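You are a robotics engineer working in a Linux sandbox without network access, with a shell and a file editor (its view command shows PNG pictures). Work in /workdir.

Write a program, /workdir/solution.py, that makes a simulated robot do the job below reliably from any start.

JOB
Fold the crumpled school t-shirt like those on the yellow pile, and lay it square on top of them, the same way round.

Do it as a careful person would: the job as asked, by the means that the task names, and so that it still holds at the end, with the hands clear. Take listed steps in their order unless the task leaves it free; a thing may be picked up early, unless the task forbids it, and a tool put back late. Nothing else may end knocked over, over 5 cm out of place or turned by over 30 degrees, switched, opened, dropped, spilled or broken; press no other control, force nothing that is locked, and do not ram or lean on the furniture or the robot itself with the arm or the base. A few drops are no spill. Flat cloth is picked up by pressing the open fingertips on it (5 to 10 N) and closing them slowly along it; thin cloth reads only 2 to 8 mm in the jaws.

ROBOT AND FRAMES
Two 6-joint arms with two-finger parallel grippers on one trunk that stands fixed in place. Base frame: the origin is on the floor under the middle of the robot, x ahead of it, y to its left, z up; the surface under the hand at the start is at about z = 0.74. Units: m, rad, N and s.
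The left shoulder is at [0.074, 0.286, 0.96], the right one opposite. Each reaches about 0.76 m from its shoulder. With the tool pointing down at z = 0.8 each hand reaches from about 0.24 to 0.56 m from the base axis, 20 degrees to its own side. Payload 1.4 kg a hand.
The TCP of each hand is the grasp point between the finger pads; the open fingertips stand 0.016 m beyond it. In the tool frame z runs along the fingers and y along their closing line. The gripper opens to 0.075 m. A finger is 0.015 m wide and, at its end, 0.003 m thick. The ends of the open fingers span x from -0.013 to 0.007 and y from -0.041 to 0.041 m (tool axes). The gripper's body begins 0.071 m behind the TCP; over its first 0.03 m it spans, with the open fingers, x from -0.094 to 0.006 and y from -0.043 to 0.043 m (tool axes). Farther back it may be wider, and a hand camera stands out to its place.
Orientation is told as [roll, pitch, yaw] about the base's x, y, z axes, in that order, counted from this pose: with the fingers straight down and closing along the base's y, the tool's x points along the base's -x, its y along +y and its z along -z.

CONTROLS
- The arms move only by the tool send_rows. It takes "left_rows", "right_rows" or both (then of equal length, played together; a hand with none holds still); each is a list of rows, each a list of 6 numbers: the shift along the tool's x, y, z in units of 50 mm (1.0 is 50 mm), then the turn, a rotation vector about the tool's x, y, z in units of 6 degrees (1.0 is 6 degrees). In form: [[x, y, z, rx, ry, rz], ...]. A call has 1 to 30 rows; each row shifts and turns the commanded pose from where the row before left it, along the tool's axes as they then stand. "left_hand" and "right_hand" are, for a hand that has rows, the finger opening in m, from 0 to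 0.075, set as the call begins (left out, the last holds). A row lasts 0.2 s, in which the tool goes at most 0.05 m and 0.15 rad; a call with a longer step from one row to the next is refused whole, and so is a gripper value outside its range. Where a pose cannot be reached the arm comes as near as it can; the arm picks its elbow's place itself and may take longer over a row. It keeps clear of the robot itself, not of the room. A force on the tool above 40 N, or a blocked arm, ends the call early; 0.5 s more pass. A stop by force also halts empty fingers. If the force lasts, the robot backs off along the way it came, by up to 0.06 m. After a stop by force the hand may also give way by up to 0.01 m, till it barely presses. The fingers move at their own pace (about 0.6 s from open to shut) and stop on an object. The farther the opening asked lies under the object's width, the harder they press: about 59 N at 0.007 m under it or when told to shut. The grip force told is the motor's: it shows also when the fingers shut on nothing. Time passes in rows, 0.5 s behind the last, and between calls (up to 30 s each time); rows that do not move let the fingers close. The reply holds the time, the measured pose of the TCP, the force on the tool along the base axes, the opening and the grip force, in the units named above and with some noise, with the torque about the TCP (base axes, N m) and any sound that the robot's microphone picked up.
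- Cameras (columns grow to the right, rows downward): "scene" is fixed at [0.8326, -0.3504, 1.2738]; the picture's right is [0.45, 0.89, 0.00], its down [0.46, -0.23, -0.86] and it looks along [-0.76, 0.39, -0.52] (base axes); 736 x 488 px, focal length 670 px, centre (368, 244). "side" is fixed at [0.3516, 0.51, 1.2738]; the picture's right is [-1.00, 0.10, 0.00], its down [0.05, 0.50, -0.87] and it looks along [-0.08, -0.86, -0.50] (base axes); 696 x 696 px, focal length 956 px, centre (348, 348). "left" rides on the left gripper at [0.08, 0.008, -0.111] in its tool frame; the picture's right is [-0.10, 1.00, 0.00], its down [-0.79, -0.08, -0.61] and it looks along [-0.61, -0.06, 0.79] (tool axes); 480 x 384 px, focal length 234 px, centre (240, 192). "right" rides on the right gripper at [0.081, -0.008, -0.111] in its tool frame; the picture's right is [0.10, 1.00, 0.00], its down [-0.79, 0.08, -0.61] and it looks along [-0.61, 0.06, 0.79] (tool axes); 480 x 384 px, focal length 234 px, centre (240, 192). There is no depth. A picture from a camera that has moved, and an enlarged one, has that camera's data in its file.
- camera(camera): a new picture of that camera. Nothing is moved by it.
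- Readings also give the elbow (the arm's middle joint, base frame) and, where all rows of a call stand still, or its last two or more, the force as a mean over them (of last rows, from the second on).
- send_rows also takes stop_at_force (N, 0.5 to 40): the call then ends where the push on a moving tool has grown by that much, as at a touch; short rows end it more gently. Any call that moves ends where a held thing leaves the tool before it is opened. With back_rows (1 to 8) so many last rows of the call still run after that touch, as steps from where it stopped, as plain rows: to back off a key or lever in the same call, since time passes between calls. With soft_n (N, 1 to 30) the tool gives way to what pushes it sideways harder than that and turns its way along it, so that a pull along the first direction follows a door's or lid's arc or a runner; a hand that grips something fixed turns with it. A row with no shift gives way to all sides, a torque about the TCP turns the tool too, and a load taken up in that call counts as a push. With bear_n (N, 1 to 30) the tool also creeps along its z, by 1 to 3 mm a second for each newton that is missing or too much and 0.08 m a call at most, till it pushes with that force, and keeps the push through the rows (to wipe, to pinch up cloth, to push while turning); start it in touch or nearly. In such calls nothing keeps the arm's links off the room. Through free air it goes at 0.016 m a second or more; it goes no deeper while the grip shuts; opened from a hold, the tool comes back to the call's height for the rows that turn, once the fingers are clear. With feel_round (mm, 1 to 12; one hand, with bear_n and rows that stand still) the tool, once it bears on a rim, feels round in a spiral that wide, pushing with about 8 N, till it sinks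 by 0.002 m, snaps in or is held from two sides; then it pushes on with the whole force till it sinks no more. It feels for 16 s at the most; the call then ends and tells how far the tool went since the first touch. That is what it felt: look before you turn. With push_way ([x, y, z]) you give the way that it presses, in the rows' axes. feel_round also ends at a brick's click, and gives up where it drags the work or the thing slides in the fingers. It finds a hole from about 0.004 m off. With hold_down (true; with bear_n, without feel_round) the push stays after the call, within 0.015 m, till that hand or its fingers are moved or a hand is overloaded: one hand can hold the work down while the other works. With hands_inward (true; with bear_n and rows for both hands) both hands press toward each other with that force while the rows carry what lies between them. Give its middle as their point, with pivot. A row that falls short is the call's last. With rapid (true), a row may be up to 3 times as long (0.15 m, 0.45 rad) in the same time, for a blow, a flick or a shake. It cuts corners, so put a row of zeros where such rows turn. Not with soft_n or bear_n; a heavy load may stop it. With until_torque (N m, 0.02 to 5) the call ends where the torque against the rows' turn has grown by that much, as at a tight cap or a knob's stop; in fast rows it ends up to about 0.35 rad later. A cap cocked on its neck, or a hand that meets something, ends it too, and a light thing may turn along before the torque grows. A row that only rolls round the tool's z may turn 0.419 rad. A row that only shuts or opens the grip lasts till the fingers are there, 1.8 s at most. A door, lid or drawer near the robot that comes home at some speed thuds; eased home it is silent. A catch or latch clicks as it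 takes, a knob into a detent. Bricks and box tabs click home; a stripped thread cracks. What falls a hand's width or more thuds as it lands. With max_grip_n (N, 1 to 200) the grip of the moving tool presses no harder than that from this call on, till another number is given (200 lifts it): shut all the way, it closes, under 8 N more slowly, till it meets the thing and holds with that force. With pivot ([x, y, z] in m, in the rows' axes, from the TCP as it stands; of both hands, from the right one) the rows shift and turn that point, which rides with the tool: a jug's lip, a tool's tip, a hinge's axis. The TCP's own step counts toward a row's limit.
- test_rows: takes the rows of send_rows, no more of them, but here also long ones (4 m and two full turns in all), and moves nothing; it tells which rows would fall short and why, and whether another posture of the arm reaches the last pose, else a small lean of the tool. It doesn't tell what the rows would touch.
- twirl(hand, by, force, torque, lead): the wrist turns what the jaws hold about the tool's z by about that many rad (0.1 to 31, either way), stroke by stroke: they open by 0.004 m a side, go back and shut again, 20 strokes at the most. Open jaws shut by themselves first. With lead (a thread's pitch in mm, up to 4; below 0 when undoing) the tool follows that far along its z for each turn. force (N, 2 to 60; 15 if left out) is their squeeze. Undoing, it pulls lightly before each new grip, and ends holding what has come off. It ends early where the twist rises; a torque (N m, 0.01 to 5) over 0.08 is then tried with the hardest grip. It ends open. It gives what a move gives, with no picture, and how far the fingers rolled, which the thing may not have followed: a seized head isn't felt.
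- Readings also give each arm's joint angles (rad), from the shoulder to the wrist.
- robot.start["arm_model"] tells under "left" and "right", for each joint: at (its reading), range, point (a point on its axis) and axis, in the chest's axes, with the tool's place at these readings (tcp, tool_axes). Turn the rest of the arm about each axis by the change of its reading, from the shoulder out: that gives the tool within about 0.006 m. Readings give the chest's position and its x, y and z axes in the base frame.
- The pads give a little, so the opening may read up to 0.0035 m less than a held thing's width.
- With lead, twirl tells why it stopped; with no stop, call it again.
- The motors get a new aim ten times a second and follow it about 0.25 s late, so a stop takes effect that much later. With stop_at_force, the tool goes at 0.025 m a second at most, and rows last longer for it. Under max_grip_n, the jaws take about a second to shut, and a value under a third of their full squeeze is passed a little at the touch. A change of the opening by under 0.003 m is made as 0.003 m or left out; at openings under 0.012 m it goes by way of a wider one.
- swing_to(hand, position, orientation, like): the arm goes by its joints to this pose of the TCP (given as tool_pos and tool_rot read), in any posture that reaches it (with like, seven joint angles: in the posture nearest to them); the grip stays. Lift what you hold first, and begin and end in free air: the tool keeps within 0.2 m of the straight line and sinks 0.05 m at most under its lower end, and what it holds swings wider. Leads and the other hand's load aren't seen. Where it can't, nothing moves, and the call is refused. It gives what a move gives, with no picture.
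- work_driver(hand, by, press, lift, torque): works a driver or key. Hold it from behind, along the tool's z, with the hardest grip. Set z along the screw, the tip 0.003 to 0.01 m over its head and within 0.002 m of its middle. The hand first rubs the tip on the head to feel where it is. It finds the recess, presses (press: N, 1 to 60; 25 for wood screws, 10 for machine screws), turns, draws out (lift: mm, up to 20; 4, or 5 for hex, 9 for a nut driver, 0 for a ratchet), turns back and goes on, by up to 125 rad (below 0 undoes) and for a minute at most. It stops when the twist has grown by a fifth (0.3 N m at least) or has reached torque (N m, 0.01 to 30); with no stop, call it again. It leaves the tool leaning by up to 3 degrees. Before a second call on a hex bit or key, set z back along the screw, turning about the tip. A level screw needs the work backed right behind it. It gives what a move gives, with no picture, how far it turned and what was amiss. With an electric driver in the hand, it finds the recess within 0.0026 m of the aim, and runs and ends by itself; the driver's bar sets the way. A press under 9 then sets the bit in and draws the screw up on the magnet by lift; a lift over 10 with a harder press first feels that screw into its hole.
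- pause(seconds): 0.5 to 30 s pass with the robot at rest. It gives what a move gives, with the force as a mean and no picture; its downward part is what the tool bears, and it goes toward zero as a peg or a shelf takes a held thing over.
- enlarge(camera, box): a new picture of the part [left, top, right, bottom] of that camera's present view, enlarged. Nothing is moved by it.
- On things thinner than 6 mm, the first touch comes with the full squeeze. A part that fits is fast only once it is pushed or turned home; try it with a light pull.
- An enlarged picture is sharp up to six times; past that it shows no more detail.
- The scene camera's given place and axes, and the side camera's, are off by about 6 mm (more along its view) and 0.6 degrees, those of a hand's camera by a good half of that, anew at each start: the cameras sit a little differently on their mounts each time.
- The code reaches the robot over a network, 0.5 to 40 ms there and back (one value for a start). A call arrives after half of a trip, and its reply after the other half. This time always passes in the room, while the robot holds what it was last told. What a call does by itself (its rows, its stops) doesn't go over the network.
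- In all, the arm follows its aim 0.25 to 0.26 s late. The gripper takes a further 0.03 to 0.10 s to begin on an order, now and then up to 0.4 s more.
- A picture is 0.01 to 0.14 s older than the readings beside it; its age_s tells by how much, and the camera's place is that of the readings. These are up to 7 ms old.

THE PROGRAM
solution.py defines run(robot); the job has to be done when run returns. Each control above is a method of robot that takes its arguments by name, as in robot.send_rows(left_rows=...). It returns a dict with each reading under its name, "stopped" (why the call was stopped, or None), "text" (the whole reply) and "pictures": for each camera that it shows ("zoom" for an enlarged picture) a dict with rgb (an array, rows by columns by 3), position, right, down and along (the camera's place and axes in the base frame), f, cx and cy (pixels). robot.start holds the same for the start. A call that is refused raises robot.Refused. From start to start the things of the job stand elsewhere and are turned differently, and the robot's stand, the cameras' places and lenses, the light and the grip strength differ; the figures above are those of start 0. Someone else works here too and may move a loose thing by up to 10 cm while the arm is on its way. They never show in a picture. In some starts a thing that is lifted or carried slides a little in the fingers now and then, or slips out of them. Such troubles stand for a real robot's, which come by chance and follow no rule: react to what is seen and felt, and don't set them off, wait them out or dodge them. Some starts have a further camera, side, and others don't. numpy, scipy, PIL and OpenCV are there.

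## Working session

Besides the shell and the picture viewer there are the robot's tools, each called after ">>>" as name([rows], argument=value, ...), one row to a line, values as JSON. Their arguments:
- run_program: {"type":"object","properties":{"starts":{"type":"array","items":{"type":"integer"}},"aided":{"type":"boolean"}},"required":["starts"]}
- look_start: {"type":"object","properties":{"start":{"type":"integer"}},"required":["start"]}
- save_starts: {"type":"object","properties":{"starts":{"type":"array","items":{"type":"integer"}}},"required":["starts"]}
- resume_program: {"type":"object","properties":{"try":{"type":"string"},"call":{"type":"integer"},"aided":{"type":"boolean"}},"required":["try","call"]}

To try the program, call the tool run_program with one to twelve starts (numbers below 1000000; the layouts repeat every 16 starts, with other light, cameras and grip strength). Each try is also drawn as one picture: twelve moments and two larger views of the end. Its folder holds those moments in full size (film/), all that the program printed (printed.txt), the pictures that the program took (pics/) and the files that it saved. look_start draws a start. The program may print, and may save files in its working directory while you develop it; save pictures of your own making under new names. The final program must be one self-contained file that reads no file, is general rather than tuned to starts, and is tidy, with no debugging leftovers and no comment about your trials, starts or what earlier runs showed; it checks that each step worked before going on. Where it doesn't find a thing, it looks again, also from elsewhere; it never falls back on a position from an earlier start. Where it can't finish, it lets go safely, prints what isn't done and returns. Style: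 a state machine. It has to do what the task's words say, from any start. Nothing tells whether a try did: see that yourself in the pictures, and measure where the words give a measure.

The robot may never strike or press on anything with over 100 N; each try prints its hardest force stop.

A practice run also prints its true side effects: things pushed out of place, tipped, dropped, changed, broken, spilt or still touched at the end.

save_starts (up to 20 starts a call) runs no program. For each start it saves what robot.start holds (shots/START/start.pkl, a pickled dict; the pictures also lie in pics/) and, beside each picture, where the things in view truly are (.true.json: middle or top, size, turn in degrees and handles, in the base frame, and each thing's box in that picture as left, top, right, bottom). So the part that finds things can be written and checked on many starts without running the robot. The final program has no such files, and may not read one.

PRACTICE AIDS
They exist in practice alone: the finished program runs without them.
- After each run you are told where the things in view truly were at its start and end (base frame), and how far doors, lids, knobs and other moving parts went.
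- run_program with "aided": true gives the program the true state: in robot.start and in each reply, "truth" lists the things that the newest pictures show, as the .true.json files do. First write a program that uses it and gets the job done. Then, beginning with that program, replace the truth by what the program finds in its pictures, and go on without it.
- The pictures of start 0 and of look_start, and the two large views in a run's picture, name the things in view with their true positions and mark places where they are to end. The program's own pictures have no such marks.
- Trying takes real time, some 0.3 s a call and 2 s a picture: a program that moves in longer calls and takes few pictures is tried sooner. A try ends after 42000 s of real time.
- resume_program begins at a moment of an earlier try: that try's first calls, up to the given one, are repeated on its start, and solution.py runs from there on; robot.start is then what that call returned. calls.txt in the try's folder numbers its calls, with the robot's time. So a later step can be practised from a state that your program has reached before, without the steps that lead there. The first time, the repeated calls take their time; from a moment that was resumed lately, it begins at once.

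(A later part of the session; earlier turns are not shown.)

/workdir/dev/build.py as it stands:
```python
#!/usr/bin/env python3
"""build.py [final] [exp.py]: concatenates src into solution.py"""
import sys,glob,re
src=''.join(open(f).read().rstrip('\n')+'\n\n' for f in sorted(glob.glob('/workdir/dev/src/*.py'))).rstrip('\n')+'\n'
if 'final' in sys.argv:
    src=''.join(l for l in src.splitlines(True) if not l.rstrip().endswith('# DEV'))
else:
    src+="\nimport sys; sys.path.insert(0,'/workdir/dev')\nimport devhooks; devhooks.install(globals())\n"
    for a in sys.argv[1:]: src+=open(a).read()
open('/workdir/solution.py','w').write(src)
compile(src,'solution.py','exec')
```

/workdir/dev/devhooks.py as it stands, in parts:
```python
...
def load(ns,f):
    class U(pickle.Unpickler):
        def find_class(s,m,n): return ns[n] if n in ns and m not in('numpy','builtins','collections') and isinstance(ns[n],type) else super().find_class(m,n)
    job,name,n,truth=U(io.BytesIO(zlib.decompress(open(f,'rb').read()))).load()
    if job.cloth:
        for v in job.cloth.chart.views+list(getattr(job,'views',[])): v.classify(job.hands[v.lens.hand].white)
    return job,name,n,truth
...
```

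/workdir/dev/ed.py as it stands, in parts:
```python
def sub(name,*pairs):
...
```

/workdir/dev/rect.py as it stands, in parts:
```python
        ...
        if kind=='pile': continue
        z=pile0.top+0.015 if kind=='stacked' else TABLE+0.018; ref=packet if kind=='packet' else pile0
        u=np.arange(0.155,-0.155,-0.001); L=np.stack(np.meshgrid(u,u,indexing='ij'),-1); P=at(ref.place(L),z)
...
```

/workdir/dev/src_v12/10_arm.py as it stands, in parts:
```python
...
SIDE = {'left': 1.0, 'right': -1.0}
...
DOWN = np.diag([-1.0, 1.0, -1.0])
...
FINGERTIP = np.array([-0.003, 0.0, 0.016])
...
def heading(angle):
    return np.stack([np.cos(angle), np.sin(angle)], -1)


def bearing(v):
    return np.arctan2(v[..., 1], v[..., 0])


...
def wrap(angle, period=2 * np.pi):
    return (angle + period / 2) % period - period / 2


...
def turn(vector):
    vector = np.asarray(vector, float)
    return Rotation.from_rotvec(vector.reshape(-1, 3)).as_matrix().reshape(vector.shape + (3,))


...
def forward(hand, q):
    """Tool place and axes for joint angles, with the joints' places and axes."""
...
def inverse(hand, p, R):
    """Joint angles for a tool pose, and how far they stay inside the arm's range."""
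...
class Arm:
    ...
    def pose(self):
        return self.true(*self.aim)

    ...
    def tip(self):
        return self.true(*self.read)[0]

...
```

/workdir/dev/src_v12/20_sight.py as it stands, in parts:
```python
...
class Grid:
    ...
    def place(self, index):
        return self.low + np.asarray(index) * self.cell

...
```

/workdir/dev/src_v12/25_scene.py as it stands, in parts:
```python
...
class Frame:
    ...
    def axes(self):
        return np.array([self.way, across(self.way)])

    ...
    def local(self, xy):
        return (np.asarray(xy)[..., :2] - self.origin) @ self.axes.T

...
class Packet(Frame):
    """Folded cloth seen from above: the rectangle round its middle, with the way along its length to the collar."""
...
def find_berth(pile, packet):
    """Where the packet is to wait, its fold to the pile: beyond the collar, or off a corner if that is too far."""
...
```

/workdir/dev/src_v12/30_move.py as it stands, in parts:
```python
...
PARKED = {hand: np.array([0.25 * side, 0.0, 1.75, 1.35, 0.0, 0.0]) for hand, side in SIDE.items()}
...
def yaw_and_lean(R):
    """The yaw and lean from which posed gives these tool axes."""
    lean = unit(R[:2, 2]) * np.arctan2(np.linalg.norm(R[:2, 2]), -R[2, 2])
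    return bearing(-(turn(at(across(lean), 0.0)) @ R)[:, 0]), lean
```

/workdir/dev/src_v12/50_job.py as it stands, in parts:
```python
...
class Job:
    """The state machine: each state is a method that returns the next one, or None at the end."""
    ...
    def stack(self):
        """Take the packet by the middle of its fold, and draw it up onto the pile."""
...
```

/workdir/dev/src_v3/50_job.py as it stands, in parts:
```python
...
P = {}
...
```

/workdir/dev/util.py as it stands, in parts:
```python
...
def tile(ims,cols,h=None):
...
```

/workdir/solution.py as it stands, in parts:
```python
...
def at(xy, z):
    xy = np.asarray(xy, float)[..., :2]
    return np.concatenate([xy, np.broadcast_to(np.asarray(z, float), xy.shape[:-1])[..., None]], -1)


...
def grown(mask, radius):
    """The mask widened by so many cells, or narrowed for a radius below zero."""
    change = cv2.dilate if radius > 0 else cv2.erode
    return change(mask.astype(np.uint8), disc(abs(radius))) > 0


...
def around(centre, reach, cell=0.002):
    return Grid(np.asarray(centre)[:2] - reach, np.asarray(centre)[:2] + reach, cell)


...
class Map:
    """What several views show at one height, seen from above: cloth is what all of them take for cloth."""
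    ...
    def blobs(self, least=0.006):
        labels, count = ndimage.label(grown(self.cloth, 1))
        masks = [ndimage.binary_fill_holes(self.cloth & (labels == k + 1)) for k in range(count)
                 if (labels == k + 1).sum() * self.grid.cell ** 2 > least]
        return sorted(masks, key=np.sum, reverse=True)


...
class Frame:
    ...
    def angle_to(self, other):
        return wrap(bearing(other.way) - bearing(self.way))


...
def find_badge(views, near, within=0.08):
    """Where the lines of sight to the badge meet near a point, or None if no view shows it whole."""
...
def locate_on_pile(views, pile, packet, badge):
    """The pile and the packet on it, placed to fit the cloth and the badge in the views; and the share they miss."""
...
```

```bash
cd /workdir && cat > dev/dragplan.py <<'EOF'
"""dragplan.py: the kinematic plan of the drag for every layout"""
import sys,numpy as np
sys.path.insert(0,'/workdir')
import importlib,os; sol=importlib.import_module(os.environ.get('MOD','solution')); globals().update({k:v for k,v in vars(sol).items() if k!='run' and not k.startswith('__')})
np.set_printoptions(precision=2,suppress=True,linewidth=220)
PILE={0:(.350,-.464,1),1:(.352,-.712,1),2:(.298,-.414,2),3:(.297,-.717,1),9:(.300,-.117,1),12:(.682,-.257,46),5:(.402,-.668,2),6:(.400,-.514,1),7:(.397,-.413,1),8:(.401,-.315,1),10:(.400,-.713,1)}
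class R0:
    class Refused(Exception): pass
    def __init__(s):
        s.pose={h:forward(h,PARKED[h])[:2] for h in SIDE}; s.w={h:.075 for h in SIDE}; s.start=s.read(); s.log=[]
    def read(s):
        r={'time':0,'stopped':None,'text':''}
        for h,(p,R) in s.pose.items(): r.update({h+'_tool_pos':p.tolist(),h+'_tool_rot':Rotation.from_matrix(R@DOWN).as_euler('xyz').tolist(),h+'_width':s.w[h],h+'_force':[0,0,9]})
        return r
    def send_rows(s,**k):
        for h in SIDE:
            if h+'_rows' not in k: continue
            if h+'_hand' in k: s.w[h]=max(k[h+'_hand'],0.003)
            for row in np.array(k[h+'_rows']):
                p,R=s.pose[h]; s.pose[h]=p+R@row[:3]*.05,R@turn(row[3:]*np.radians(6))
                if s.w[h]<0.03: s.log.append((s.w[h],*s.pose[h]))
        return s.read()
for n in map(int,sys.argv[1:]):
    r=R0(); job=Job(r); x,y,a=PILE[n]
    def pk(o,w,l,wd,top):
        p=Packet.__new__(Packet); p.origin,p.way,p.length,p.width,p.top,p.badge=np.array(o),w,l,wd,top,np.array([-.02,0]); return p
    job.pile=pk((x,y),heading(np.radians(a)),.209,.178,.776); job.packet=pk((0,0),job.pile.way,.218,.186,.76); b=find_berth(job.pile,job.packet); job.packet.origin,job.packet.way=b.place((0.005,0)),b.way
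    class C: centre=job.packet.origin
    job.cloth=C; job.stack(); print('layout',n)
    for w,p,R in r.log[::2]:
        yaw,lean=yaw_and_lean(R); q,ins=inverse('right',p,R); tip=p+R@FINGERTIP
        print('  w %.3f tip'%w,(job.pile.local(tip)*100).round(1),round(100*(tip[2]-.776),1),'yaw %.0f'%np.degrees(wrap(yaw-bearing(job.pile.way))),'lean',np.degrees(job.pile.axes@lean).round(),'closing',job.pile.axes@R[:2,1],round(R[2,1],2),'q',q,round(float(ins),2))
EOF
python dev/dragplan.py 5 10 1 3 0 6
```

```text
layout 5
  w 0.003 tip [15.4 -0.8] -3.2 yaw -75 lean [ 10. -39.] closing [0.97 0.26] -0.0 q [-0.55  1.25  0.84  0.49 -0.44  0.6 ] 0.23
  w 0.003 tip [16.  -0.9] -1.1 yaw -75 lean [ 16. -43.] closing [0.96 0.29] 0.07 q [-0.54  1.11  1.1   0.23 -0.44  0.57] 0.47
  w 0.003 tip [16.6 -0.8] 1.1 yaw -75 lean [ 22. -48.] closing [0.94 0.32] 0.14 q [-0.54  1.01  1.3  -0.01 -0.44  0.54] 0.7
  w 0.003 tip [14.9 -0.8] 6.5 yaw -75 lean [ 22. -48.] closing [0.94 0.32] 0.13 q [-0.55  0.86  1.37  0.08 -0.43  0.52] 0.79
  w 0.003 tip [ 8.8 -0.8] 8.6 yaw -75 lean [ 22. -49.] closing [0.94 0.32] 0.12 q [-0.62  0.64  1.66 -0.03 -0.39  0.47] 1.09
  w 0.003 tip [ 4.  -0.8] 8.6 yaw -75 lean [ 28. -41.] closing [0.9  0.36] 0.25 q [-0.76  0.51  1.85 -0.08 -0.13  0.45] 0.9
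  w 0.003 tip [-2.3 -0.8] 7.7 yaw -75 lean [ 29. -43.] closing [0.89 0.36] 0.26 q [-0.88  0.4   2.11 -0.27 -0.04  0.37] 0.64
  w 0.003 tip [-7.3 -0.8] 4.3 yaw -75 lean [ 36. -44.] closing [0.84 0.41] 0.35 q [-1.05  0.44  2.35 -0.65  0.17  0.32] 0.4
  w 0.025 tip [-9.9 -0.8] 2.4 yaw -75 lean [ 38. -45.] closing [0.84 0.41] 0.36 q [-1.12  0.5   2.42 -0.79  0.24  0.28] 0.33
  w 0.025 tip [-9.9 -0.8] 11.0 yaw -75 lean [ 25. -43.] closing [0.92 0.34] 0.21 q [-1.03  0.19  2.2  -0.12  0.02  0.25] 0.55
layout 10
  w 0.003 tip [15.4 -1. ] -3.2 yaw -75 lean [ 12. -43.] closing [0.97 0.26] 0.0 q [-0.61  1.34  0.71  0.43 -0.46  0.52] 0.14
  w 0.003 tip [15.6 -1. ] -2.5 yaw -75 lean [ 20. -43.] closing [0.94 0.31] 0.13 q [-0.64  1.2   1.    0.17 -0.34  0.52] 0.37
  w 0.003 tip [15.9 -1. ] -1.4 yaw -75 lean [ 28. -41.] closing [0.9  0.36] 0.26 q [-0.67  1.12  1.17 -0.01 -0.22  0.52] 0.55
  w 0.003 tip [16.3 -1. ] 4.5 yaw -75 lean [ 29. -41.] closing [0.9  0.36] 0.26 q [-0.67  1.02  1.12  0.15 -0.22  0.53] 0.49
  w 0.003 tip [11.9 -1. ] 7.6 yaw -75 lean [ 28. -42.] closing [0.9  0.35] 0.24 q [-0.71  0.84  1.35  0.09 -0.2   0.48] 0.77
  w 0.003 tip [ 6.1 -1. ] 8.6 yaw -75 lean [ 27. -44.] closing [0.91 0.35] 0.23 q [-0.79  0.66  1.63 -0.04 -0.16  0.43] 1.12
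  w 0.003 tip [ 0.1 -1. ] 8.1 yaw -75 lean [ 28. -45.] closing [0.9  0.36] 0.24 q [-0.89  0.53  1.89 -0.22 -0.08  0.36] 0.86
  w 0.003 tip [-5.1 -1. ] 5.9 yaw -75 lean [ 33. -47.] closing [0.88 0.39] 0.29 q [-1.02  0.51  2.13 -0.49  0.07  0.31] 0.62
  w 0.003 tip [-9.9 -1. ] 2.4 yaw -75 lean [ 37. -48.] closing [0.84 0.42] 0.34 q [-1.16  0.59  2.28 -0.78  0.24  0.26] 0.47
  w 0.025 tip [-9.9 -1. ] 5.1 yaw -75 lean [ 32. -45.] closing [0.88 0.38] 0.29 q [-1.14  0.47  2.21 -0.5   0.17  0.24] 0.54
  w 0.025 tip [-9.9 -1. ] 11.0 yaw -75 lean [ 24. -44.] closing [0.93 0.33] 0.18 q [-1.08  0.31  2.04 -0.08  0.02  0.22] 0.71
layout 1
  w 0.003 tip [15.4 -0.9] -3.2 yaw -75 lean [  9. -34.] closing [0.97 0.26] 0.0 q [-0.69  1.25  0.82  0.55 -0.33  0.51] 0.22
  w 0.003 tip [15.9 -0.9] -1.3 yaw -75 lean [ 20. -27.] closing [0.93 0.31] 0.21 q [-0.75  1.14  0.96  0.45 -0.09  0.51] 0.33
  w 0.003 tip [16.5 -0.9] 0.9 yaw -75 lean [ 29. -27.] closing [0.88 0.34] 0.34 q [-0.78  1.03  1.15  0.26  0.03  0.52] 0.52
  w 0.003 tip [15.1 -0.9] 6.5 yaw -75 lean [ 29. -28.] closing [0.88 0.34] 0.33 q [-0.8   0.91  1.16  0.38  0.03  0.5 ] 0.54
  w 0.003 tip [ 9.1 -0.9] 8.6 yaw -75 lean [ 26. -30.] closing [0.9  0.34] 0.29 q [-0.87  0.71  1.42  0.31  0.02  0.43] 0.87
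  w 0.003 tip [ 2.6 -0.9] 8.6 yaw -75 lean [ 24. -32.] closing [0.92 0.33] 0.23 q [-0.96  0.56  1.66  0.22  0.02  0.34] 1.04
  w 0.003 tip [-3.4 -0.9] 7.2 yaw -75 lean [ 23. -34.] closing [0.92 0.32] 0.21 q [-1.07  0.47  1.88  0.08  0.07  0.25] 0.87
  w 0.003 tip [-7.4 -0.9] 4.2 yaw -75 lean [ 39. -34.] closing [0.81 0.4 ] 0.44 q [-1.27  0.51  2.1  -0.28  0.44  0.21] 0.65
  w 0.025 tip [-9.9 -0.9] 2.4 yaw -75 lean [ 43. -34.] closing [0.76 0.42] 0.49 q [-1.37  0.57  2.15 -0.4   0.58  0.18] 0.6
  w 0.025 tip [-9.9 -0.9] 6.8 yaw -75 lean [ 30. -38.] closing [0.88 0.36] 0.3 q [-1.27  0.38  2.13 -0.17  0.29  0.15] 0.62
  w 0.025 tip [-9.9 -0.9] 11.0 yaw -75 lean [ 20. -46.] closing [0.94 0.31] 0.11 q [-1.16  0.23  2.14 -0.11  0.01  0.14] 0.61
layout 3
  w 0.003 tip [15.4 -0.4] -3.2 yaw -90 lean [ -0. -30.] closing [ 1. -0.] 0.0 q [-0.75  1.17  0.94  0.66 -0.37  0.73] 0.31
  w 0.003 tip [16.5 -0.4] 0.8 yaw -90 lean [  8. -27.] closing [0.99 0.03] 0.13 q [-0.78  1.07  0.96  0.67 -0.22  0.72] 0.33
  w 0.003 tip [15.8 -0.4] 6.2 yaw -90 lean [ 10. -26.] closing [0.98 0.04] 0.17 q [-0.8   0.97  0.94  0.77 -0.17  0.71] 0.31
  w 0.003 tip [ 9.9 -0.4] 8.3 yaw -90 lean [  9. -27.] closing [0.99 0.04] 0.15 q [-0.88  0.76  1.24  0.67 -0.16  0.63] 0.63
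  w 0.003 tip [ 3.7 -0.4] 8.6 yaw -90 lean [ 10. -28.] closing [0.98 0.04] 0.17 q [-1.    0.59  1.53  0.52 -0.1   0.53] 1.0
  w 0.003 tip [-2.4 -0.4] 7.7 yaw -90 lean [ 12. -29.] closing [0.98 0.05] 0.2 q [-1.13  0.48  1.75  0.37 -0.01  0.42] 0.87
  w 0.003 tip [-7.4 -0.4] 4.2 yaw -90 lean [ 20. -29.] closing [0.94 0.09] 0.33 q [-1.31  0.47  1.97  0.12  0.2   0.3 ] 0.69
  w 0.025 tip [-9.9 -0.4] 2.4 yaw -90 lean [ 22. -29.] closing [0.93 0.09] 0.35 q [-1.39  0.5   2.02  0.04  0.27  0.25] 0.61
  w 0.025 tip [-9.9 -0.4] 7.1 yaw -90 lean [ 12. -24.] closing [0.98 0.04] 0.2 q [-1.32  0.46  1.78  0.45  0.1   0.26] 0.68
layout 0
  w 0.003 tip [15.3  0.5] -3.2 yaw -90 lean [-0. -0.] closing [ 1. -0.] 0.0 q [-0.42  1.06  1.12  0.97 -0.    1.14] 0.49
  w 0.003 tip [16.4  0.5] 2.9 yaw -90 lean [-0. -0.] closing [ 1. -0.] 0.0 q [-0.41  1.03  0.92  1.19 -0.    1.15] 0.3
  w 0.003 tip [14.2  0.5] 6.8 yaw -90 lean [-0. -0.] closing [ 1. -0.] 0.0 q [-0.43  0.89  1.03  1.22 -0.    1.13] 0.31
  w 0.003 tip [8.4 0.5] 8.6 yaw -90 lean [ 1. -0.] closing [ 1. -0.] 0.01 q [-0.49  0.63  1.4   1.1   0.    1.07] 0.43
  w 0.003 tip [2.3 0.5] 8.5 yaw -90 lean [ 6. -0.] closing [ 0.99 -0.  ] 0.11 q [-0.6   0.36  1.82  0.87  0.06  0.96] 0.66
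  w 0.003 tip [-3.4  0.5] 7.2 yaw -90 lean [14. -0.] closing [ 0.97 -0.  ] 0.24 q [-0.76  0.15  2.17  0.64  0.17  0.81] 0.58
  w 0.003 tip [-7.4  0.5] 4.2 yaw -90 lean [29. -0.] closing [ 0.87 -0.  ] 0.49 q [-1.01  0.07  2.51  0.28  0.43  0.61] 0.24
  w 0.025 tip [-9.9  0.5] 2.4 yaw -90 lean [31. -0.] closing [ 0.85 -0.  ] 0.52 q [-1.13  0.1   2.59  0.2   0.49  0.49] 0.16
  w 0.025 tip [-9.9  0.5] 6.0 yaw -90 lean [20. -2.] closing [0.94 0.01] 0.34 q [-0.98 -0.04  2.45  0.5   0.27  0.6 ] 0.3
  w 0.025 tip [-9.9  0.5] 11.0 yaw -90 lean [ 15. -13.] closing [0.97 0.03] 0.26 q [-0.84 -0.27  2.4   0.67  0.05  0.72] 0.35
layout 6
  w 0.003 tip [15.4 -0.2] -3.2 yaw -90 lean [ -0. -20.] closing [ 1. -0.] 0.0 q [-0.37  1.24  0.74  1.02 -0.32  1.17] 0.16
  w 0.003 tip [15.6 -0.2] -2.3 yaw -90 lean [  8. -18.] closing [0.99 0.02] 0.14 q [-0.4   1.06  1.08  0.74 -0.22  1.13] 0.45
  w 0.003 tip [16.4 -0.2] 0.5 yaw -90 lean [ 14. -16.] closing [0.97 0.03] 0.23 q [-0.42  0.97  1.15  0.68 -0.15  1.11] 0.52
  w 0.003 tip [15.6 -0.2] 6.3 yaw -90 lean [ 14. -16.] closing [0.97 0.03] 0.23 q [-0.42  0.87  1.1   0.83 -0.15  1.11] 0.47
  w 0.003 tip [ 9.7 -0.2] 8.4 yaw -90 lean [ 13. -17.] closing [0.97 0.03] 0.23 q [-0.47  0.62  1.45  0.73 -0.15  1.05] 0.81
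  w 0.003 tip [ 3.5 -0.2] 8.6 yaw -90 lean [ 15. -18.] closing [0.96 0.04] 0.26 q [-0.55  0.39  1.81  0.55 -0.11  0.98] 0.94
  w 0.003 tip [-2.5 -0.2] 7.7 yaw -90 lean [ 18. -19.] closing [0.95 0.05] 0.3 q [-0.66  0.2   2.12  0.38 -0.06  0.88] 0.63
  w 0.003 tip [-7.4 -0.2] 4.2 yaw -90 lean [ 26. -20.] closing [0.9  0.08] 0.43 q [-0.82  0.11  2.47 -0.    0.11  0.76] 0.28
  w 0.025 tip [-9.9 -0.2] 2.4 yaw -90 lean [ 28. -20.] closing [0.88 0.08] 0.46 q [-0.91  0.12  2.59 -0.15  0.17  0.69] 0.16
  w 0.025 tip [-9.9 -0.2] 7.4 yaw -90 lean [ 20. -17.] closing [0.94 0.05] 0.34 q [-0.86  0.01  2.35  0.32  0.08  0.71] 0.4
```

```bash
cd /workdir && sed -i 's/z=pile0.top+0.015/z=pile0.top+0.018/' dev/rect.py && python dev/rect.py 96 97 98 101 102 103; cp /tmp/v.png /tmp/v1.png; python dev/rect.py 104 105 106 107 124
```

```text
(no output)
```

View /tmp/v1.png

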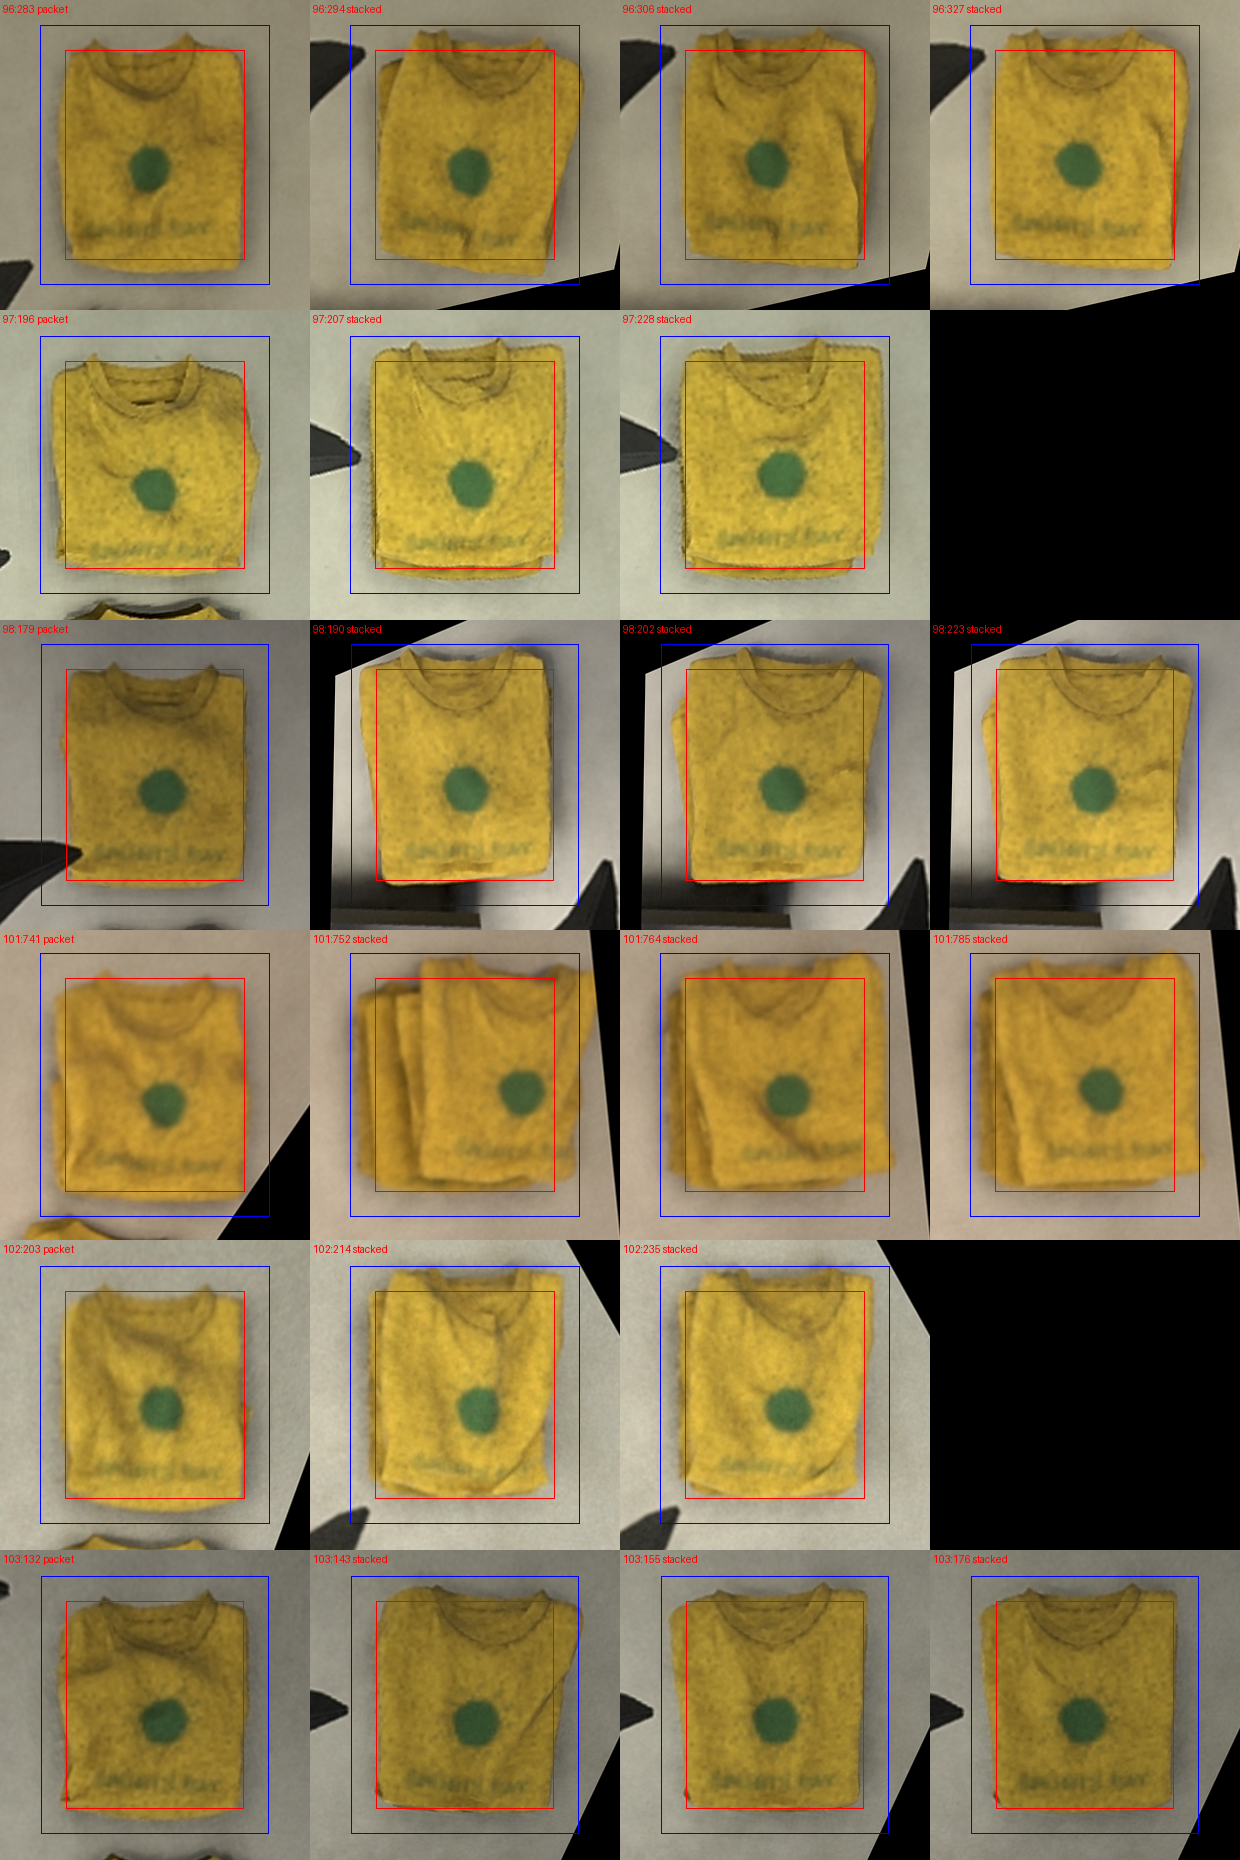

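```bash
cd /workdir && for d in runs/036_start* runs/030_start53 runs/029_start37 runs/028_start21; do echo "$d: $(grep -h -A12 -E '^ *[0-9.]* *stack |stack right|stack left' $d/printed.txt 2>/dev/null| head -0)"; f=$(ls $d/*.txt | grep -v calls | tr '\n' ' '); grep -h -E "stack (right|left)|on pile" $f | cut -c1-220 | head -4; done; ls runs/036_start85
```

```text
runs/036_start108: 
[183 296s 2490] stack right [0.122 0.78  0.096] [ 0.693 -0.069] [ 0.615 -0.326]
[197 318s 2790] on pile [ 0.649 -0.258  0.804] pile [ 0.683 -0.256] 0.0 shift [-0.005 -0.016] -0.157 0.034 missed 0.099
[209 334s 2903] on pile [ 0.668 -0.264  0.802] pile [ 0.681 -0.255] 0.0 shift [-0.007  0.007] -0.018 0.012 missed 0.109
runs/036_start80: 
[133 249s 2084] stack right [-1.458  0.     0.   ] [ 0.521 -0.465] [ 0.247 -0.468]
[146 269s 2293] on pile [ 0.326 -0.484  0.796] pile [ 0.352 -0.465] 0.0 shift [-0.004  0.026] 0.21 0.05 missed 0.089
[158 286s 2456] on pile [ 0.332 -0.468  0.796] pile [ 0.352 -0.465] 0.0 shift [-0.007  0.012] 0.245 0.041 missed 0.089
[170 302s 2609] on pile [ 0.329 -0.462  0.797] pile [ 0.352 -0.465] 0.0 shift [-0.003  0.008] 0.158 0.025 missed 0.096
runs/036_start81: 
[184 358s 3308] stack right [-1.496  0.059 -0.783] [ 0.514 -0.72 ] [ 0.25  -0.715]
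[197 378s 3426] on pile [ 0.325 -0.708  0.8  ] pile [ 0.35  -0.712] 0.0 shift [-0.001 -0.003] -0.087 0.013 missed 0.075
[209 394s 3509] on pile [ 0.328 -0.708  0.799] pile [ 0.35  -0.712] 0.0 shift [-0.002 -0.002] -0.052 0.008 missed 0.069
runs/036_start82: 
[154 298s 2668] stack right [-1.56  0.    0.  ] [ 0.451 -0.417] [ 0.199 -0.416]
[167 321s 2847] on pile [ 0.284 -0.423  0.798] pile [ 0.299 -0.413] 0.0 shift [-0.004  0.007] 0.07 0.016 missed 0.067
[179 338s 2947] on pile [ 0.283 -0.418  0.8  ] pile [ 0.299 -0.413] 0.0 shift [0.    0.001] 0.0 0.001 missed 0.076
runs/036_start83: 
[338 662s 4884] stack right [-1.583 -0.006 -0.524] [ 0.464 -0.718] [ 0.193 -0.717]
[351 684s 4970] on pile [ 0.277 -0.725  0.798] pile [ 0.295 -0.715] 0.0 shift [-0.002 -0.001] 0.018 0.004 missed 0.117
runs/036_start85: 
[221 376s 3014] stack right [-1.35   0.172 -0.766] [ 0.588 -0.699] [ 0.307 -0.67 ]
[234 399s 3153] on pile [ 0.396 -0.672  0.797] pile [ 0.403 -0.667] 0.0 shift [-0.019  0.01 ] 0.035 0.025 missed 0.118
[246 415s 3240] on pile [ 0.38  -0.661  0.793] pile [ 0.403 -0.667] 0.0 shift [-0.004  0.002] 0.07 0.013 missed 0.133
runs/036_start86: 
[192 361s 3321] stack right [-1.491  0.021 -0.261] [ 0.556 -0.519] [ 0.299 -0.517]
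[205 381s 3440] on pile [ 0.378 -0.522  0.804] pile [ 0.401 -0.515] 0.0 shift [0.003 0.013] 0.14 0.028 missed 0.074
[217 397s 3535] on pile [ 0.386 -0.51   0.8  ] pile [ 0.401 -0.515] 0.0 shift [-0.004 -0.001] -0.018 0.006 missed 0.096
runs/036_start87: 
[200 415s 3672] stack right [-1.469  0.     0.   ] [ 0.55  -0.408] [ 0.302 -0.418]
[213 435s 3762] on pile [ 0.372 -0.426  0.8  ] pile [ 0.399 -0.415] 0.0 shift [-0.002  0.007] 0.14 0.023 missed 0.133
[225 450s 3832] on pile [ 0.374 -0.417  0.799] pile [ 0.4   -0.427] 0.0 shift [-0.001 -0.022] -0.07 0.03 missed 0.112
[237 465s 3891] on pile [ 0.375 -0.424  0.798] pile [ 0.399 -0.415] 0.0 shift [-0.    -0.001] -0.035 0.005 missed 0.137
runs/036_start88: 
[253 478s 4007] stack right [-1.429  0.     0.   ] [ 0.559 -0.321] [ 0.303 -0.317]
[266 501s 4093] on pile [ 0.374 -0.319  0.799] pile [ 0.401 -0.314] 0.0 shift [ 0.003 -0.002] 0.0 0.004 missed 0.143
runs/036_start89: 
[163 306s 3112] stack right [1.716 0.    0.   ] [ 0.459 -0.127] [ 0.2   -0.116]
[176 324s 3219] on pile [ 0.267 -0.123  0.802] pile [ 0.298 -0.113] 0.0 shift [0.002 0.003] 0.245 0.031 missed 0.152
[188 339s 3326] on pile [ 0.279 -0.121  0.802] pile [ 0.298 -0.113] 0.0 shift [-0.009 -0.001] 0.158 0.026 missed 0.124
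[200 354s 3423] on pile [ 0.272 -0.119  0.804] pile [ 0.298 -0.113] 0.0 shift [ 0.001 -0.001] 0.158 0.019 missed 0.143
runs/036_start90: 
[169 332s 3150] stack right [-1.309  0.203 -0.759] [ 0.55  -0.716] [ 0.303 -0.715]
[182 352s 3281] on pile [ 0.375 -0.707  0.802] pile [ 0.401 -0.713] 0.0 shift [ 0.    -0.006] -0.105 0.018 missed 0.078
[194 368s 3376] on pile [ 0.377 -0.712  0.802] pile [ 0.401 -0.713] 0.0 shift [-0.002 -0.003] -0.087 0.013 missed 0.07
runs/036_start92: 
[159 277s 2435] stack right [0.184 0.772 0.144] [ 0.686 -0.078] [ 0.617 -0.323]
[172 298s 2666] on pile [ 0.659 -0.268  0.799] pile [ 0.681 -0.257] 0.0 shift [-0.009 -0.007] -0.192 0.033 missed 0.143
[184 313s 2824] on pile [ 0.663 -0.27   0.798] pile [ 0.681 -0.257] 0.0 shift [-0.009 -0.005] -0.175 0.03 missed 0.118
[196 329s 2926] on pile [ 0.663 -0.284  0.797] pile [ 0.688 -0.25 ] 0.0 shift [ 0.014 -0.003] -0.21 0.037 missed 0.148
runs/030_start53: 
runs/029_start37: 
[295 504s 8561] stack right 0.61 [-1.544  0.016 -0.611] [ 0.552 -0.664] [ 0.305 -0.667]
[324 541s 8753] stack right 0.62 [-1.557  0.009 -0.611] [ 0.552 -0.661] [ 0.316 -0.67 ]
runs/028_start21: 
calls.txt
film
film.png
log.txt
m0033_survey.pkl
m0033_survey.png
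m0036_stock.pkl
m0036_stock.png
m0044_trail.pkl
m0044_trail.png
m0054_trail.pkl
m0054_trail.png
m0070_stock.pkl
m0070_stock.png
m0085_stock.pkl
m0085_stock.png
m0099_stock.pkl
m0099_stock.png
m0111_first.pkl
m0111_first.png
m0123_packet.pkl
m0123_packet.png
m0140_packet.pkl
m0140_packet.png
m0152_packet.pkl
m0152_packet.png
m0162_packet.pkl
m0162_packet.png
m0187_packet.pkl
m0187_packet.png
m0200_packet.pkl
m0200_packet.png
m0221_packet.pkl
m0221_packet.png
m0234_stacked.pkl
m0234_stacked.png
m0246_stacked.pkl
m0246_stacked.png
pics
printed.txt
s0249_end_scene.jpg
s0262_smoothed_scene.jpg
solution.py
state_0036_take_stock.key
state_0036_take_stock.z
state_0036_take_tip.key
state_0036_take_tip.z
state_0040_start_afresh.key
state_0040_start_afresh.z
state_0040_trail.key
state_0040_trail.z
state_0050_trail.key
state_0050_trail.z
state_0058_try_span.key
state_0058_try_span.z
state_0064_lay_down.key
state_0064_lay_down.z
state_0070_take_corners.key
state_0070_take_corners.z
state_0070_take_stock.key
state_0070_take_stock.z
state_0075_spread.key
state_0075_spread.z
state_0079_lay_down.key
state_0079_lay_down.z
state_0085_take_hem.key
state_0085_take_hem.z
state_0085_take_stock.key
state_0085_take_stock.z
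state_0089_lay_flat.key
state_0089_lay_flat.z
state_0099_first_side.key
state_0099_first_side.z
state_0099_take_stock.key
state_0099_take_stock.z
state_0111_second_side.key
state_0111_second_side.z
state_0111_take_stock.key
state_0111_take_stock.z
state_0123_roll.key
state_0123_roll.z
state_0123_take_stock.key
state_0123_take_stock.z
state_0140_stage.key
state_0140_stage.z
state_0140_take_stock.key
state_0140_take_stock.z
state_0152_stage.key
state_0152_stage.z
state_0152_take_stock.key
state_0152_take_stock.z
state_0162_stage.key
state_0162_stage.z
state_0162_take_stock.key
state_0162_take_stock.z
state_0167_recover.key
state_0167_recover.z
state_0187_stage.key
state_0187_stage.z
state_0187_take_stock.key
state_0187_take_stock.z
state_0200_stage.key
state_0200_stage.z
state_0200_take_stock.key
state_0200_take_stock.z
state_0201_recover.key
state_0201_recover.z
state_0221_stack.key
state_0221_stack.z
state_0221_stage.key
state_0221_stage.z
state_0221_take_stock.key
state_0221_take_stock.z
state_0228_square_up.key
state_0228_square_up.z
state_0240_square_up.key
state_0240_square_up.z
state_0246_end.key
state_0246_end.z
```

```bash
cd /workdir && cat dev/ed.py && python - <<'EOF'
import sys; sys.path.insert(0,'/workdir/dev')
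from ed import sub
sub('25_scene',
"""BERTH_GAP = 0.04
""","""BERTH_GAP = 0.04
# How far the pile's collar tips, sides and folds stand out from the rectangle that is measured round its top.
PILE_RIM = np.array([0.016, 0.006, 0.005, 0.006])
""",
"""3 * np.abs(change[:3]).sum() + change[3:] ** 2 @ (500, 500, 5)""","""6 * np.abs(change[:3]).sum() + change[3:] ** 2 @ (100, 100, 5)""",
"""def beyond(shift, angle):""",'''def overhangs(views, pile):
    """How far the cloth on the pile sticks out at the collar, to the left, at the fold and to the right."""
    grid = around(pile.origin, 0.2)
    cloth = pile.local(grid.xy[grown(grown(Map(views, grid, pile.top + 0.012).blobs()[0], -3), 3)])
    return np.maximum(np.r_[cloth.max(0), -cloth.min(0)] - np.tile((pile.length / 2, pile.width / 2), 2) - PILE_RIM, 0)


def beyond(shift, angle):''')
EOF
cat > dev/meas2.py <<'EOF'
import sys,glob,pickle,os,numpy as np
sys.path.insert(0,'/workdir')
import solution as sol; globals().update({k:v for k,v in vars(sol).items() if k!='run' and not k.startswith('__')})
for f in sorted(glob.glob('/tmp/rp/%s*.pkl'%(sys.argv[1] if len(sys.argv)>1 else ''))):
    data=pickle.load(open(f,'rb')); s=f.split('start')[1][:-4]
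    last=max(i for i,d in enumerate(data) if d[0]=='packet')
    for kind,call,vs,pile0,packet in data[last:]:
        if kind!='stacked': continue
        badge=find_badge(vs,at(pile0.place(packet.badge),pile0.top+0.015),0.12)
        pile,pk,missed=locate_on_pile(vs,pile0,packet,badge); fit,askew=pk.local(pile.origin),pk.angle_to(pile); out=overhangs(vs,pile)
        shift=(fit+out[2:]-out[:2])/2; M=lambda a:np.round(1000*np.array(a)).astype(int)
        print('%3s %3d'%(s,call),'fit',M(fit),'out',M(out),'shift',M(shift),'a',M(.11*askew),'err',M(np.linalg.norm(shift)+.11*abs(askew)),'imb',M(1.5*np.abs(out[2:]-out[:2]).max()),'wide',M(out[1]+out[3]),'mis',M(missed),'badge',M(pile.local(badge)))
    print()
EOF
python dev/build.py final && python dev/meas2.py; cp dev/final_v12.py solution.py
```

```text
def sub(name,*pairs):
    p=[f for f in __import__('glob').glob('/workdir/dev/src/*.py') if name in f.split('/')[-1]][0] if '/' not in name else name
    s=open(p).read()
    for a,b in zip(pairs[::2],pairs[1::2]):
        if isinstance(a,tuple):
            i=s.index(a[0]); j=s.index(a[1],i) if a[1] else len(s); s=s[:i]+b+s[j:]
        else:
            assert s.count(a)==1,(s.count(a),a); s=s.replace(a,b)
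    open(p,'w').write(s)
101 752 fit [-14  34] out [ 6  0  0 44] shift [-10  39] a 8 err 48 imb 65 wide 44 mis 89 badge [ -8 -54]
101 764 fit [-11  14] out [13  0  0 25] shift [-12  20] a -8 err 30 imb 38 wide 25 mis 66 badge [-11 -12]
101 785 fit [-14  15] out [15  0  0 25] shift [-14  20] a -8 err 32 imb 38 wide 25 mis 71 badge [ -5 -15]

102 214 fit [-12   1] out [8 0 0 5] shift [-10   3] a 8 err 18 imb 13 wide 5 mis 78 badge [-15 -10]
102 235 fit [-11   2] out [8 0 0 5] shift [-10   3] a 8 err 18 imb 13 wide 5 mis 81 badge [-14 -11]

103 143 fit [-6  6] out [ 1  0  0 24] shift [-4 15] a 13 err 29 imb 36 wide 24 mis 71 badge [-19 -11]
103 155 fit [-4 -5] out [ 3 10  0  0] shift [-4 -7] a 0 err 8 imb 15 wide 10 mis 70 badge [-16  -2]
103 176 fit [-5 -3] out [ 1 10  0  0] shift [-3 -7] a 0 err 7 imb 15 wide 10 mis 65 badge [-15   2]

104 290 fit [-8  4] out [ 3  0  0 16] shift [-5 10] a 12 err 23 imb 24 wide 16 mis 51 badge [-25  -4]
104 302 fit [-5  1] out [3 8 0 7] shift [-4  0] a 6 err 10 imb 4 wide 16 mis 62 badge [-25   3]
104 323 fit [-6  1] out [1 8 0 6] shift [-3  0] a 4 err 7 imb 3 wide 14 mis 55 badge [-25   2]

105 201 fit [-7 -9] out [6 9 7 0] shift [-3 -9] a -8 err 17 imb 14 wide 9 mis 64 badge [-13   8]
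105 213 fit [-5  2] out [3 8 7 6] shift [-1  0] a 8 err 8 imb 6 wide 14 mis 77 badge [-15   3]
105 234 fit [ -4 -13] out [ 1 11  8  0] shift [  2 -12] a 6 err 18 imb 16 wide 11 mis 70 badge [-16  14]

106 327 fit [-5 -3] out [6 7 0 0] shift [-5 -5] a -2 err 9 imb 10 wide 7 mis 67 badge [-27  -4]
106 348 fit [-4  2] out [4 6 0 4] shift [-4  0] a -2 err 6 imb 5 wide 11 mis 65 badge [-26  -4]

107 322 fit [-7 -6] out [12 17  4  0] shift [ -7 -12] a -10 err 23 imb 26 wide 17 mis 74 badge [-23   9]
107 334 fit [-5 -2] out [ 9 10  4  0] shift [-5 -6] a -4 err 12 imb 15 wide 10 mis 79 badge [-23   6]
107 355 fit [-4 -3] out [ 9 10  5  0] shift [-4 -7] a -4 err 12 imb 15 wide 10 mis 73 badge [-22   4]

124 377 fit [-4  3] out [2 7 2 0] shift [-2 -2] a 2 err 4 imb 10 wide 7 mis 57 badge [-22   7]
124 398 fit [-4  3] out [2 8 1 0] shift [-2 -3] a 2 err 5 imb 12 wide 8 mis 56 badge [-16   4]

 96 294 fit [-1 12] out [ 4  0 10 23] shift [ 3 17] a 21 err 39 imb 35 wide 23 mis 74 badge [-17  -4]
 96 306 fit [-4  5] out [6 0 4 7] shift [-3  6] a 8 err 14 imb 10 wide 7 mis 58 badge [-11   8]
 96 327 fit [-4  5] out [6 1 5 9] shift [-3  6] a 10 err 17 imb 12 wide 10 mis 62 badge [-11   6]

 97 207 fit [-11   6] out [8 0 3 6] shift [-8  6] a -6 err 16 imb 9 wide 6 mis 62 badge [-24  -3]
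 97 228 fit [-13  13] out [10  0  3 15] shift [-10  14] a -2 err 19 imb 22 wide 15 mis 53 badge [-14  -4]

 98 190 fit [-8 -6] out [ 7 10  2  0] shift [-7 -8] a -12 err 22 imb 16 wide 10 mis 72 badge [-15  -2]
 98 202 fit [-10   1] out [ 6 10  0 12] shift [-8  2] a 6 err 14 imb 8 wide 22 mis 94 badge [-14  -8]
 98 223 fit [-8  2] out [ 6 10  0 12] shift [-7  2] a 6 err 13 imb 8 wide 22 mis 96 badge [-15  -8]

111 139 fit [-4 -8] out [3 9 0 0] shift [-3 -9] a -8 err 17 imb 14 wide 9 mis 67 badge [-22   9]
111 160 fit [-6  4] out [1 3 0 2] shift [-4  2] a 4 err 8 imb 2 wide 6 mis 72 badge [-21   1]

112 186 fit [-5  6] out [16  0  3  0] shift [-9  3] a -6 err 15 imb 20 wide 0 mis 119 badge [-28 -15]
112 198 fit [-26  -6] out [25  8  0  1] shift [-26  -6] a 10 err 36 imb 37 wide 9 mis 102 badge [-2  0]
112 210 fit [-20  -3] out [20  4  0  1] shift [-20  -3] a 6 err 26 imb 29 wide 6 mis 106 badge [-13  -3]
112 222 fit [-20  -3] out [20  2  0  1] shift [-20  -2] a 6 err 26 imb 29 wide 4 mis 105 badge [-13  -3]
112 243 fit [-21  -3] out [20  4  0  1] shift [-20  -3] a 6 err 26 imb 30 wide 6 mis 94 badge [-10  -3]

113 200 fit [-2  3] out [0 0 1 6] shift [0 4] a 2 err 6 imb 9 wide 6 mis 57 badge [-29  -6]
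113 221 fit [1 8] out [0 0 4 6] shift [2 7] a 0 err 8 imb 9 wide 6 mis 50 badge [-26 -12]

114 213 fit [-2  2] out [6 7 0 3] shift [-4 -1] a -2 err 6 imb 10 wide 10 mis 90 badge [-26   6]
114 234 fit [-2 11] out [ 0  7  0 17] shift [-1 10] a 2 err 12 imb 15 wide 24 mis 87 badge [-26  -7]
114 246 fit [-4 -6] out [ 4 13  0  1] shift [-4 -9] a 4 err 14 imb 18 wide 14 mis 70 badge [-23  13]

115 309 fit [-7 19] out [12  0 12 33] shift [-3 26] a 27 err 53 imb 49 wide 33 mis 65 badge [-16 -10]
115 321 fit [-4  2] out [ 7 20  0  3] shift [-5 -8] a 8 err 17 imb 27 wide 23 mis 76 badge [-13  10]
115 342 fit [-2  8] out [ 3 18  2  7] shift [-1 -2] a 8 err 10 imb 18 wide 25 mis 65 badge [-16   4]

117 521 fit [-10  29] out [ 9  0  0 45] shift [-10  37] a 10 err 48 imb 68 wide 45 mis 63 badge [ -5 -38]
117 533 fit [-7  9] out [14 15  0  9] shift [-11   2] a 0 err 11 imb 21 wide 24 mis 97 badge [-7 -6]
117 554 fit [-8 14] out [14 13  0 12] shift [-11   7] a -2 err 15 imb 21 wide 25 mis 90 badge [ -6 -13]

118 207 fit [-4  5] out [ 5  5  0 11] shift [-4  5] a 4 err 11 imb 8 wide 16 mis 85 badge [-21  -3]
118 228 fit [-8  7] out [ 3  5  0 13] shift [-6  7] a 8 err 17 imb 11 wide 18 mis 70 badge [-18  -5]

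119 138 fit [1 4] out [1 1 3 5] shift [2 4] a 10 err 14 imb 7 wide 6 mis 81 badge [-28  -7]
119 150 fit [-8 -1] out [4 5 0 0] shift [-6 -3] a -4 err 10 imb 7 wide 5 mis 62 badge [-20  -4]
119 171 fit [-1  0] out [1 5 0 1] shift [-1 -2] a 4 err 6 imb 5 wide 6 mis 81 badge [-23  -4]

120 208 fit [3 3] out [ 0  7  0 10] shift [1 3] a 8 err 11 imb 4 wide 17 mis 74 badge [-27   6]
120 220 fit [-7  0] out [1 7 0 1] shift [-4 -3] a 0 err 5 imb 9 wide 8 mis 55 badge [-17   7]
120 241 fit [-7  2] out [1 7 0 2] shift [-4 -2] a 0 err 4 imb 8 wide 9 mis 63 badge [-18  10]

121 192 fit [-10   1] out [ 8  9  0 19] shift [-9  6] a 19 err 30 imb 16 wide 28 mis 94 badge [-22 -12]
121 204 fit [-11   0] out [ 7  9  0 10] shift [-9  0] a 8 err 17 imb 11 wide 19 mis 69 badge [-15  -7]
121 225 fit [-9 -1] out [ 7  7  0 14] shift [-8  3] a 10 err 18 imb 11 wide 21 mis 83 badge [-14  -8]

122 506 fit [-14   1] out [14  0  0 10] shift [-14   5] a 6 err 20 imb 20 wide 10 mis 81 badge [-14  -3]
122 527 fit [-14   2] out [14  0  0 12] shift [-14   7] a 2 err 17 imb 20 wide 12 mis 65 badge [-11  -2]

140 183 fit [-13  -3] out [18 34  1  0] shift [-15 -18] a -42 err 66 imb 50 wide 34 mis 97 badge [-30   7]
140 195 fit [-10  -3] out [16 14  3  0] shift [-11  -9] a -23 err 37 imb 21 wide 14 mis 107 badge [-31  -1]
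140 207 fit [-14   0] out [16 23  0  1] shift [-15 -11] a -27 err 46 imb 34 wide 24 mis 111 badge [-25   1]
140 219 fit [0 9] out [ 0 15  0 20] shift [0 7] a 13 err 21 imb 7 wide 35 mis 116 badge [-38   5]
140 240 fit [-2  5] out [ 0 13  3 11] shift [1 1] a 6 err 7 imb 4 wide 25 mis 104 badge [-34   5]
```

```bash
cd /workdir && grep -h "packet \[" runs/036_start*/log.txt | python -c "
import sys,re,numpy as np
for l in sys.stdin:
    a=re.findall(r'\[([^\]]*)\]',l); v=np.array(a[3].split(),float); b=np.array(a[4].split(),float)
    print('strip' if v[0]>.3 else 'pack ',v,b)
" | sort | uniq | awk '{print}' | cut -c1-70 | column -c 200; sed -n '/def start_afresh/,/def try_span/p' dev/src/50_job.py
```

```text
    def start_afresh(self):
        """Forget all progress: the shirt is in one hand, by any place."""
        self.folds, self.lay_sign, self.ends, self.stacking = 0, 1, None, False
        self.undone = 'the shirt is not folded'
        self.tries.clear()
        return self.trail

    def trail(self):
        """Let the shirt hang from one hand and draw it out on the table, so that its lowest corner lies free."""
        hands, lead = self.hands, self.lead
        site, route = self.trail_site(lead)[1:]
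        here = hands[lead].tip
        lift = [at(here, max(here[2], TABLE + 0.25)), at((here + route[0]) / 2, TABLE + 0.5)]
        hands.carry({lead: [*lift, *route]}, firm=0)
        self.see_shirt(points_in(site.place(box((-0.24, 0.08), (-0.08, 0.08)))), [OTHER[lead]])
        corner = self.cloth.grip_at(self.cloth.tip_towards(-site.way))
        self.trace('trail', lead, site.origin, site.way, 'tip', site.local(corner[0]))  # DEV
        self.keep('trail', self.cloth.chart, [corner[0]], self.cloth.mask)  # DEV
        self.tries['trail'] += 1
        grasps = hands.choose({OTHER[lead]: corner})[0]
        if self.tries['trail'] > 1 and grasps:
            self.pinch(grasps)
            return self.try_span
        hands.let_go([lead])
        self.pinch(hands.choose({lead: corner})[0])
        return self.trail

    def try_span(self):bash: column: command not found
```

```bash
cd /workdir && grep -h " packet \[" runs/036_start*/log.txt | python -c "
import sys,re,numpy as np
S=[];P=[]
for l in sys.stdin:
    a=re.findall(r'\[([^\]]*)\]',l); v=np.array(a[3].split(),float); b=np.array(a[4].split(),float)
    (S if v[0]>.3 else P).append(np.r_[v,b])
np.set_printoptions(precision=3,suppress=True,linewidth=200)
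print(np.array(S)); P=np.array(P); print(len(P),np.sort(P[:,3]),np.sort(P[:,2]))
"
```

```text
[[ 0.424  0.167  0.983  0.009  0.078  0.006]
 [ 0.42   0.178  0.996  0.013  0.077  0.004]
 [ 0.425  0.173  0.994  0.011  0.073  0.   ]
 [ 0.424  0.179  1.     0.012  0.077 -0.003]
 [ 0.423  0.175  0.992  0.009  0.079  0.018]
 [ 0.417  0.175  0.98   0.008  0.076 -0.004]
 [ 0.421  0.167  0.991  0.009  0.079  0.   ]
 [ 0.422  0.172  1.001  0.009  0.08   0.001]
 [ 0.422  0.179  0.994  0.021  0.079  0.02 ]
 [ 0.423  0.173  0.98   0.013  0.076 -0.001]
 [ 0.419  0.172  0.992  0.011  0.077 -0.013]
 [ 0.419  0.167  0.961  0.013  0.075 -0.005]
 [ 0.422  0.153  0.999  0.01   0.072 -0.004]
 [ 0.424  0.171  0.993  0.011  0.077  0.005]
 [ 0.424  0.176  1.     0.011  0.078 -0.001]
 [ 0.421  0.167  1.     0.01   0.076  0.   ]]
43 [0.007 0.008 0.008 0.008 0.008 0.009 0.009 0.009 0.009 0.009 0.009 0.009 0.009 0.009 0.01  0.01  0.01  0.01  0.01  0.01  0.01  0.01  0.01  0.01  0.01  0.01  0.01  0.01  0.01  0.01  0.011 0.011 0.011
 0.011 0.011 0.011 0.011 0.011 0.012 0.012 0.013 0.013 0.013] [0.976 0.978 0.982 0.983 0.985 0.985 0.986 0.986 0.986 0.987 0.989 0.989 0.989 0.991 0.991 0.991 0.991 0.992 0.993 0.993 0.993 0.993 0.993 0.993 0.993 0.993 0.994 0.994 0.994 0.995 0.995 0.995 0.996
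 0.997 0.997 0.997 0.997 0.997 0.998 0.998 0.998 0.998 0.998]
```

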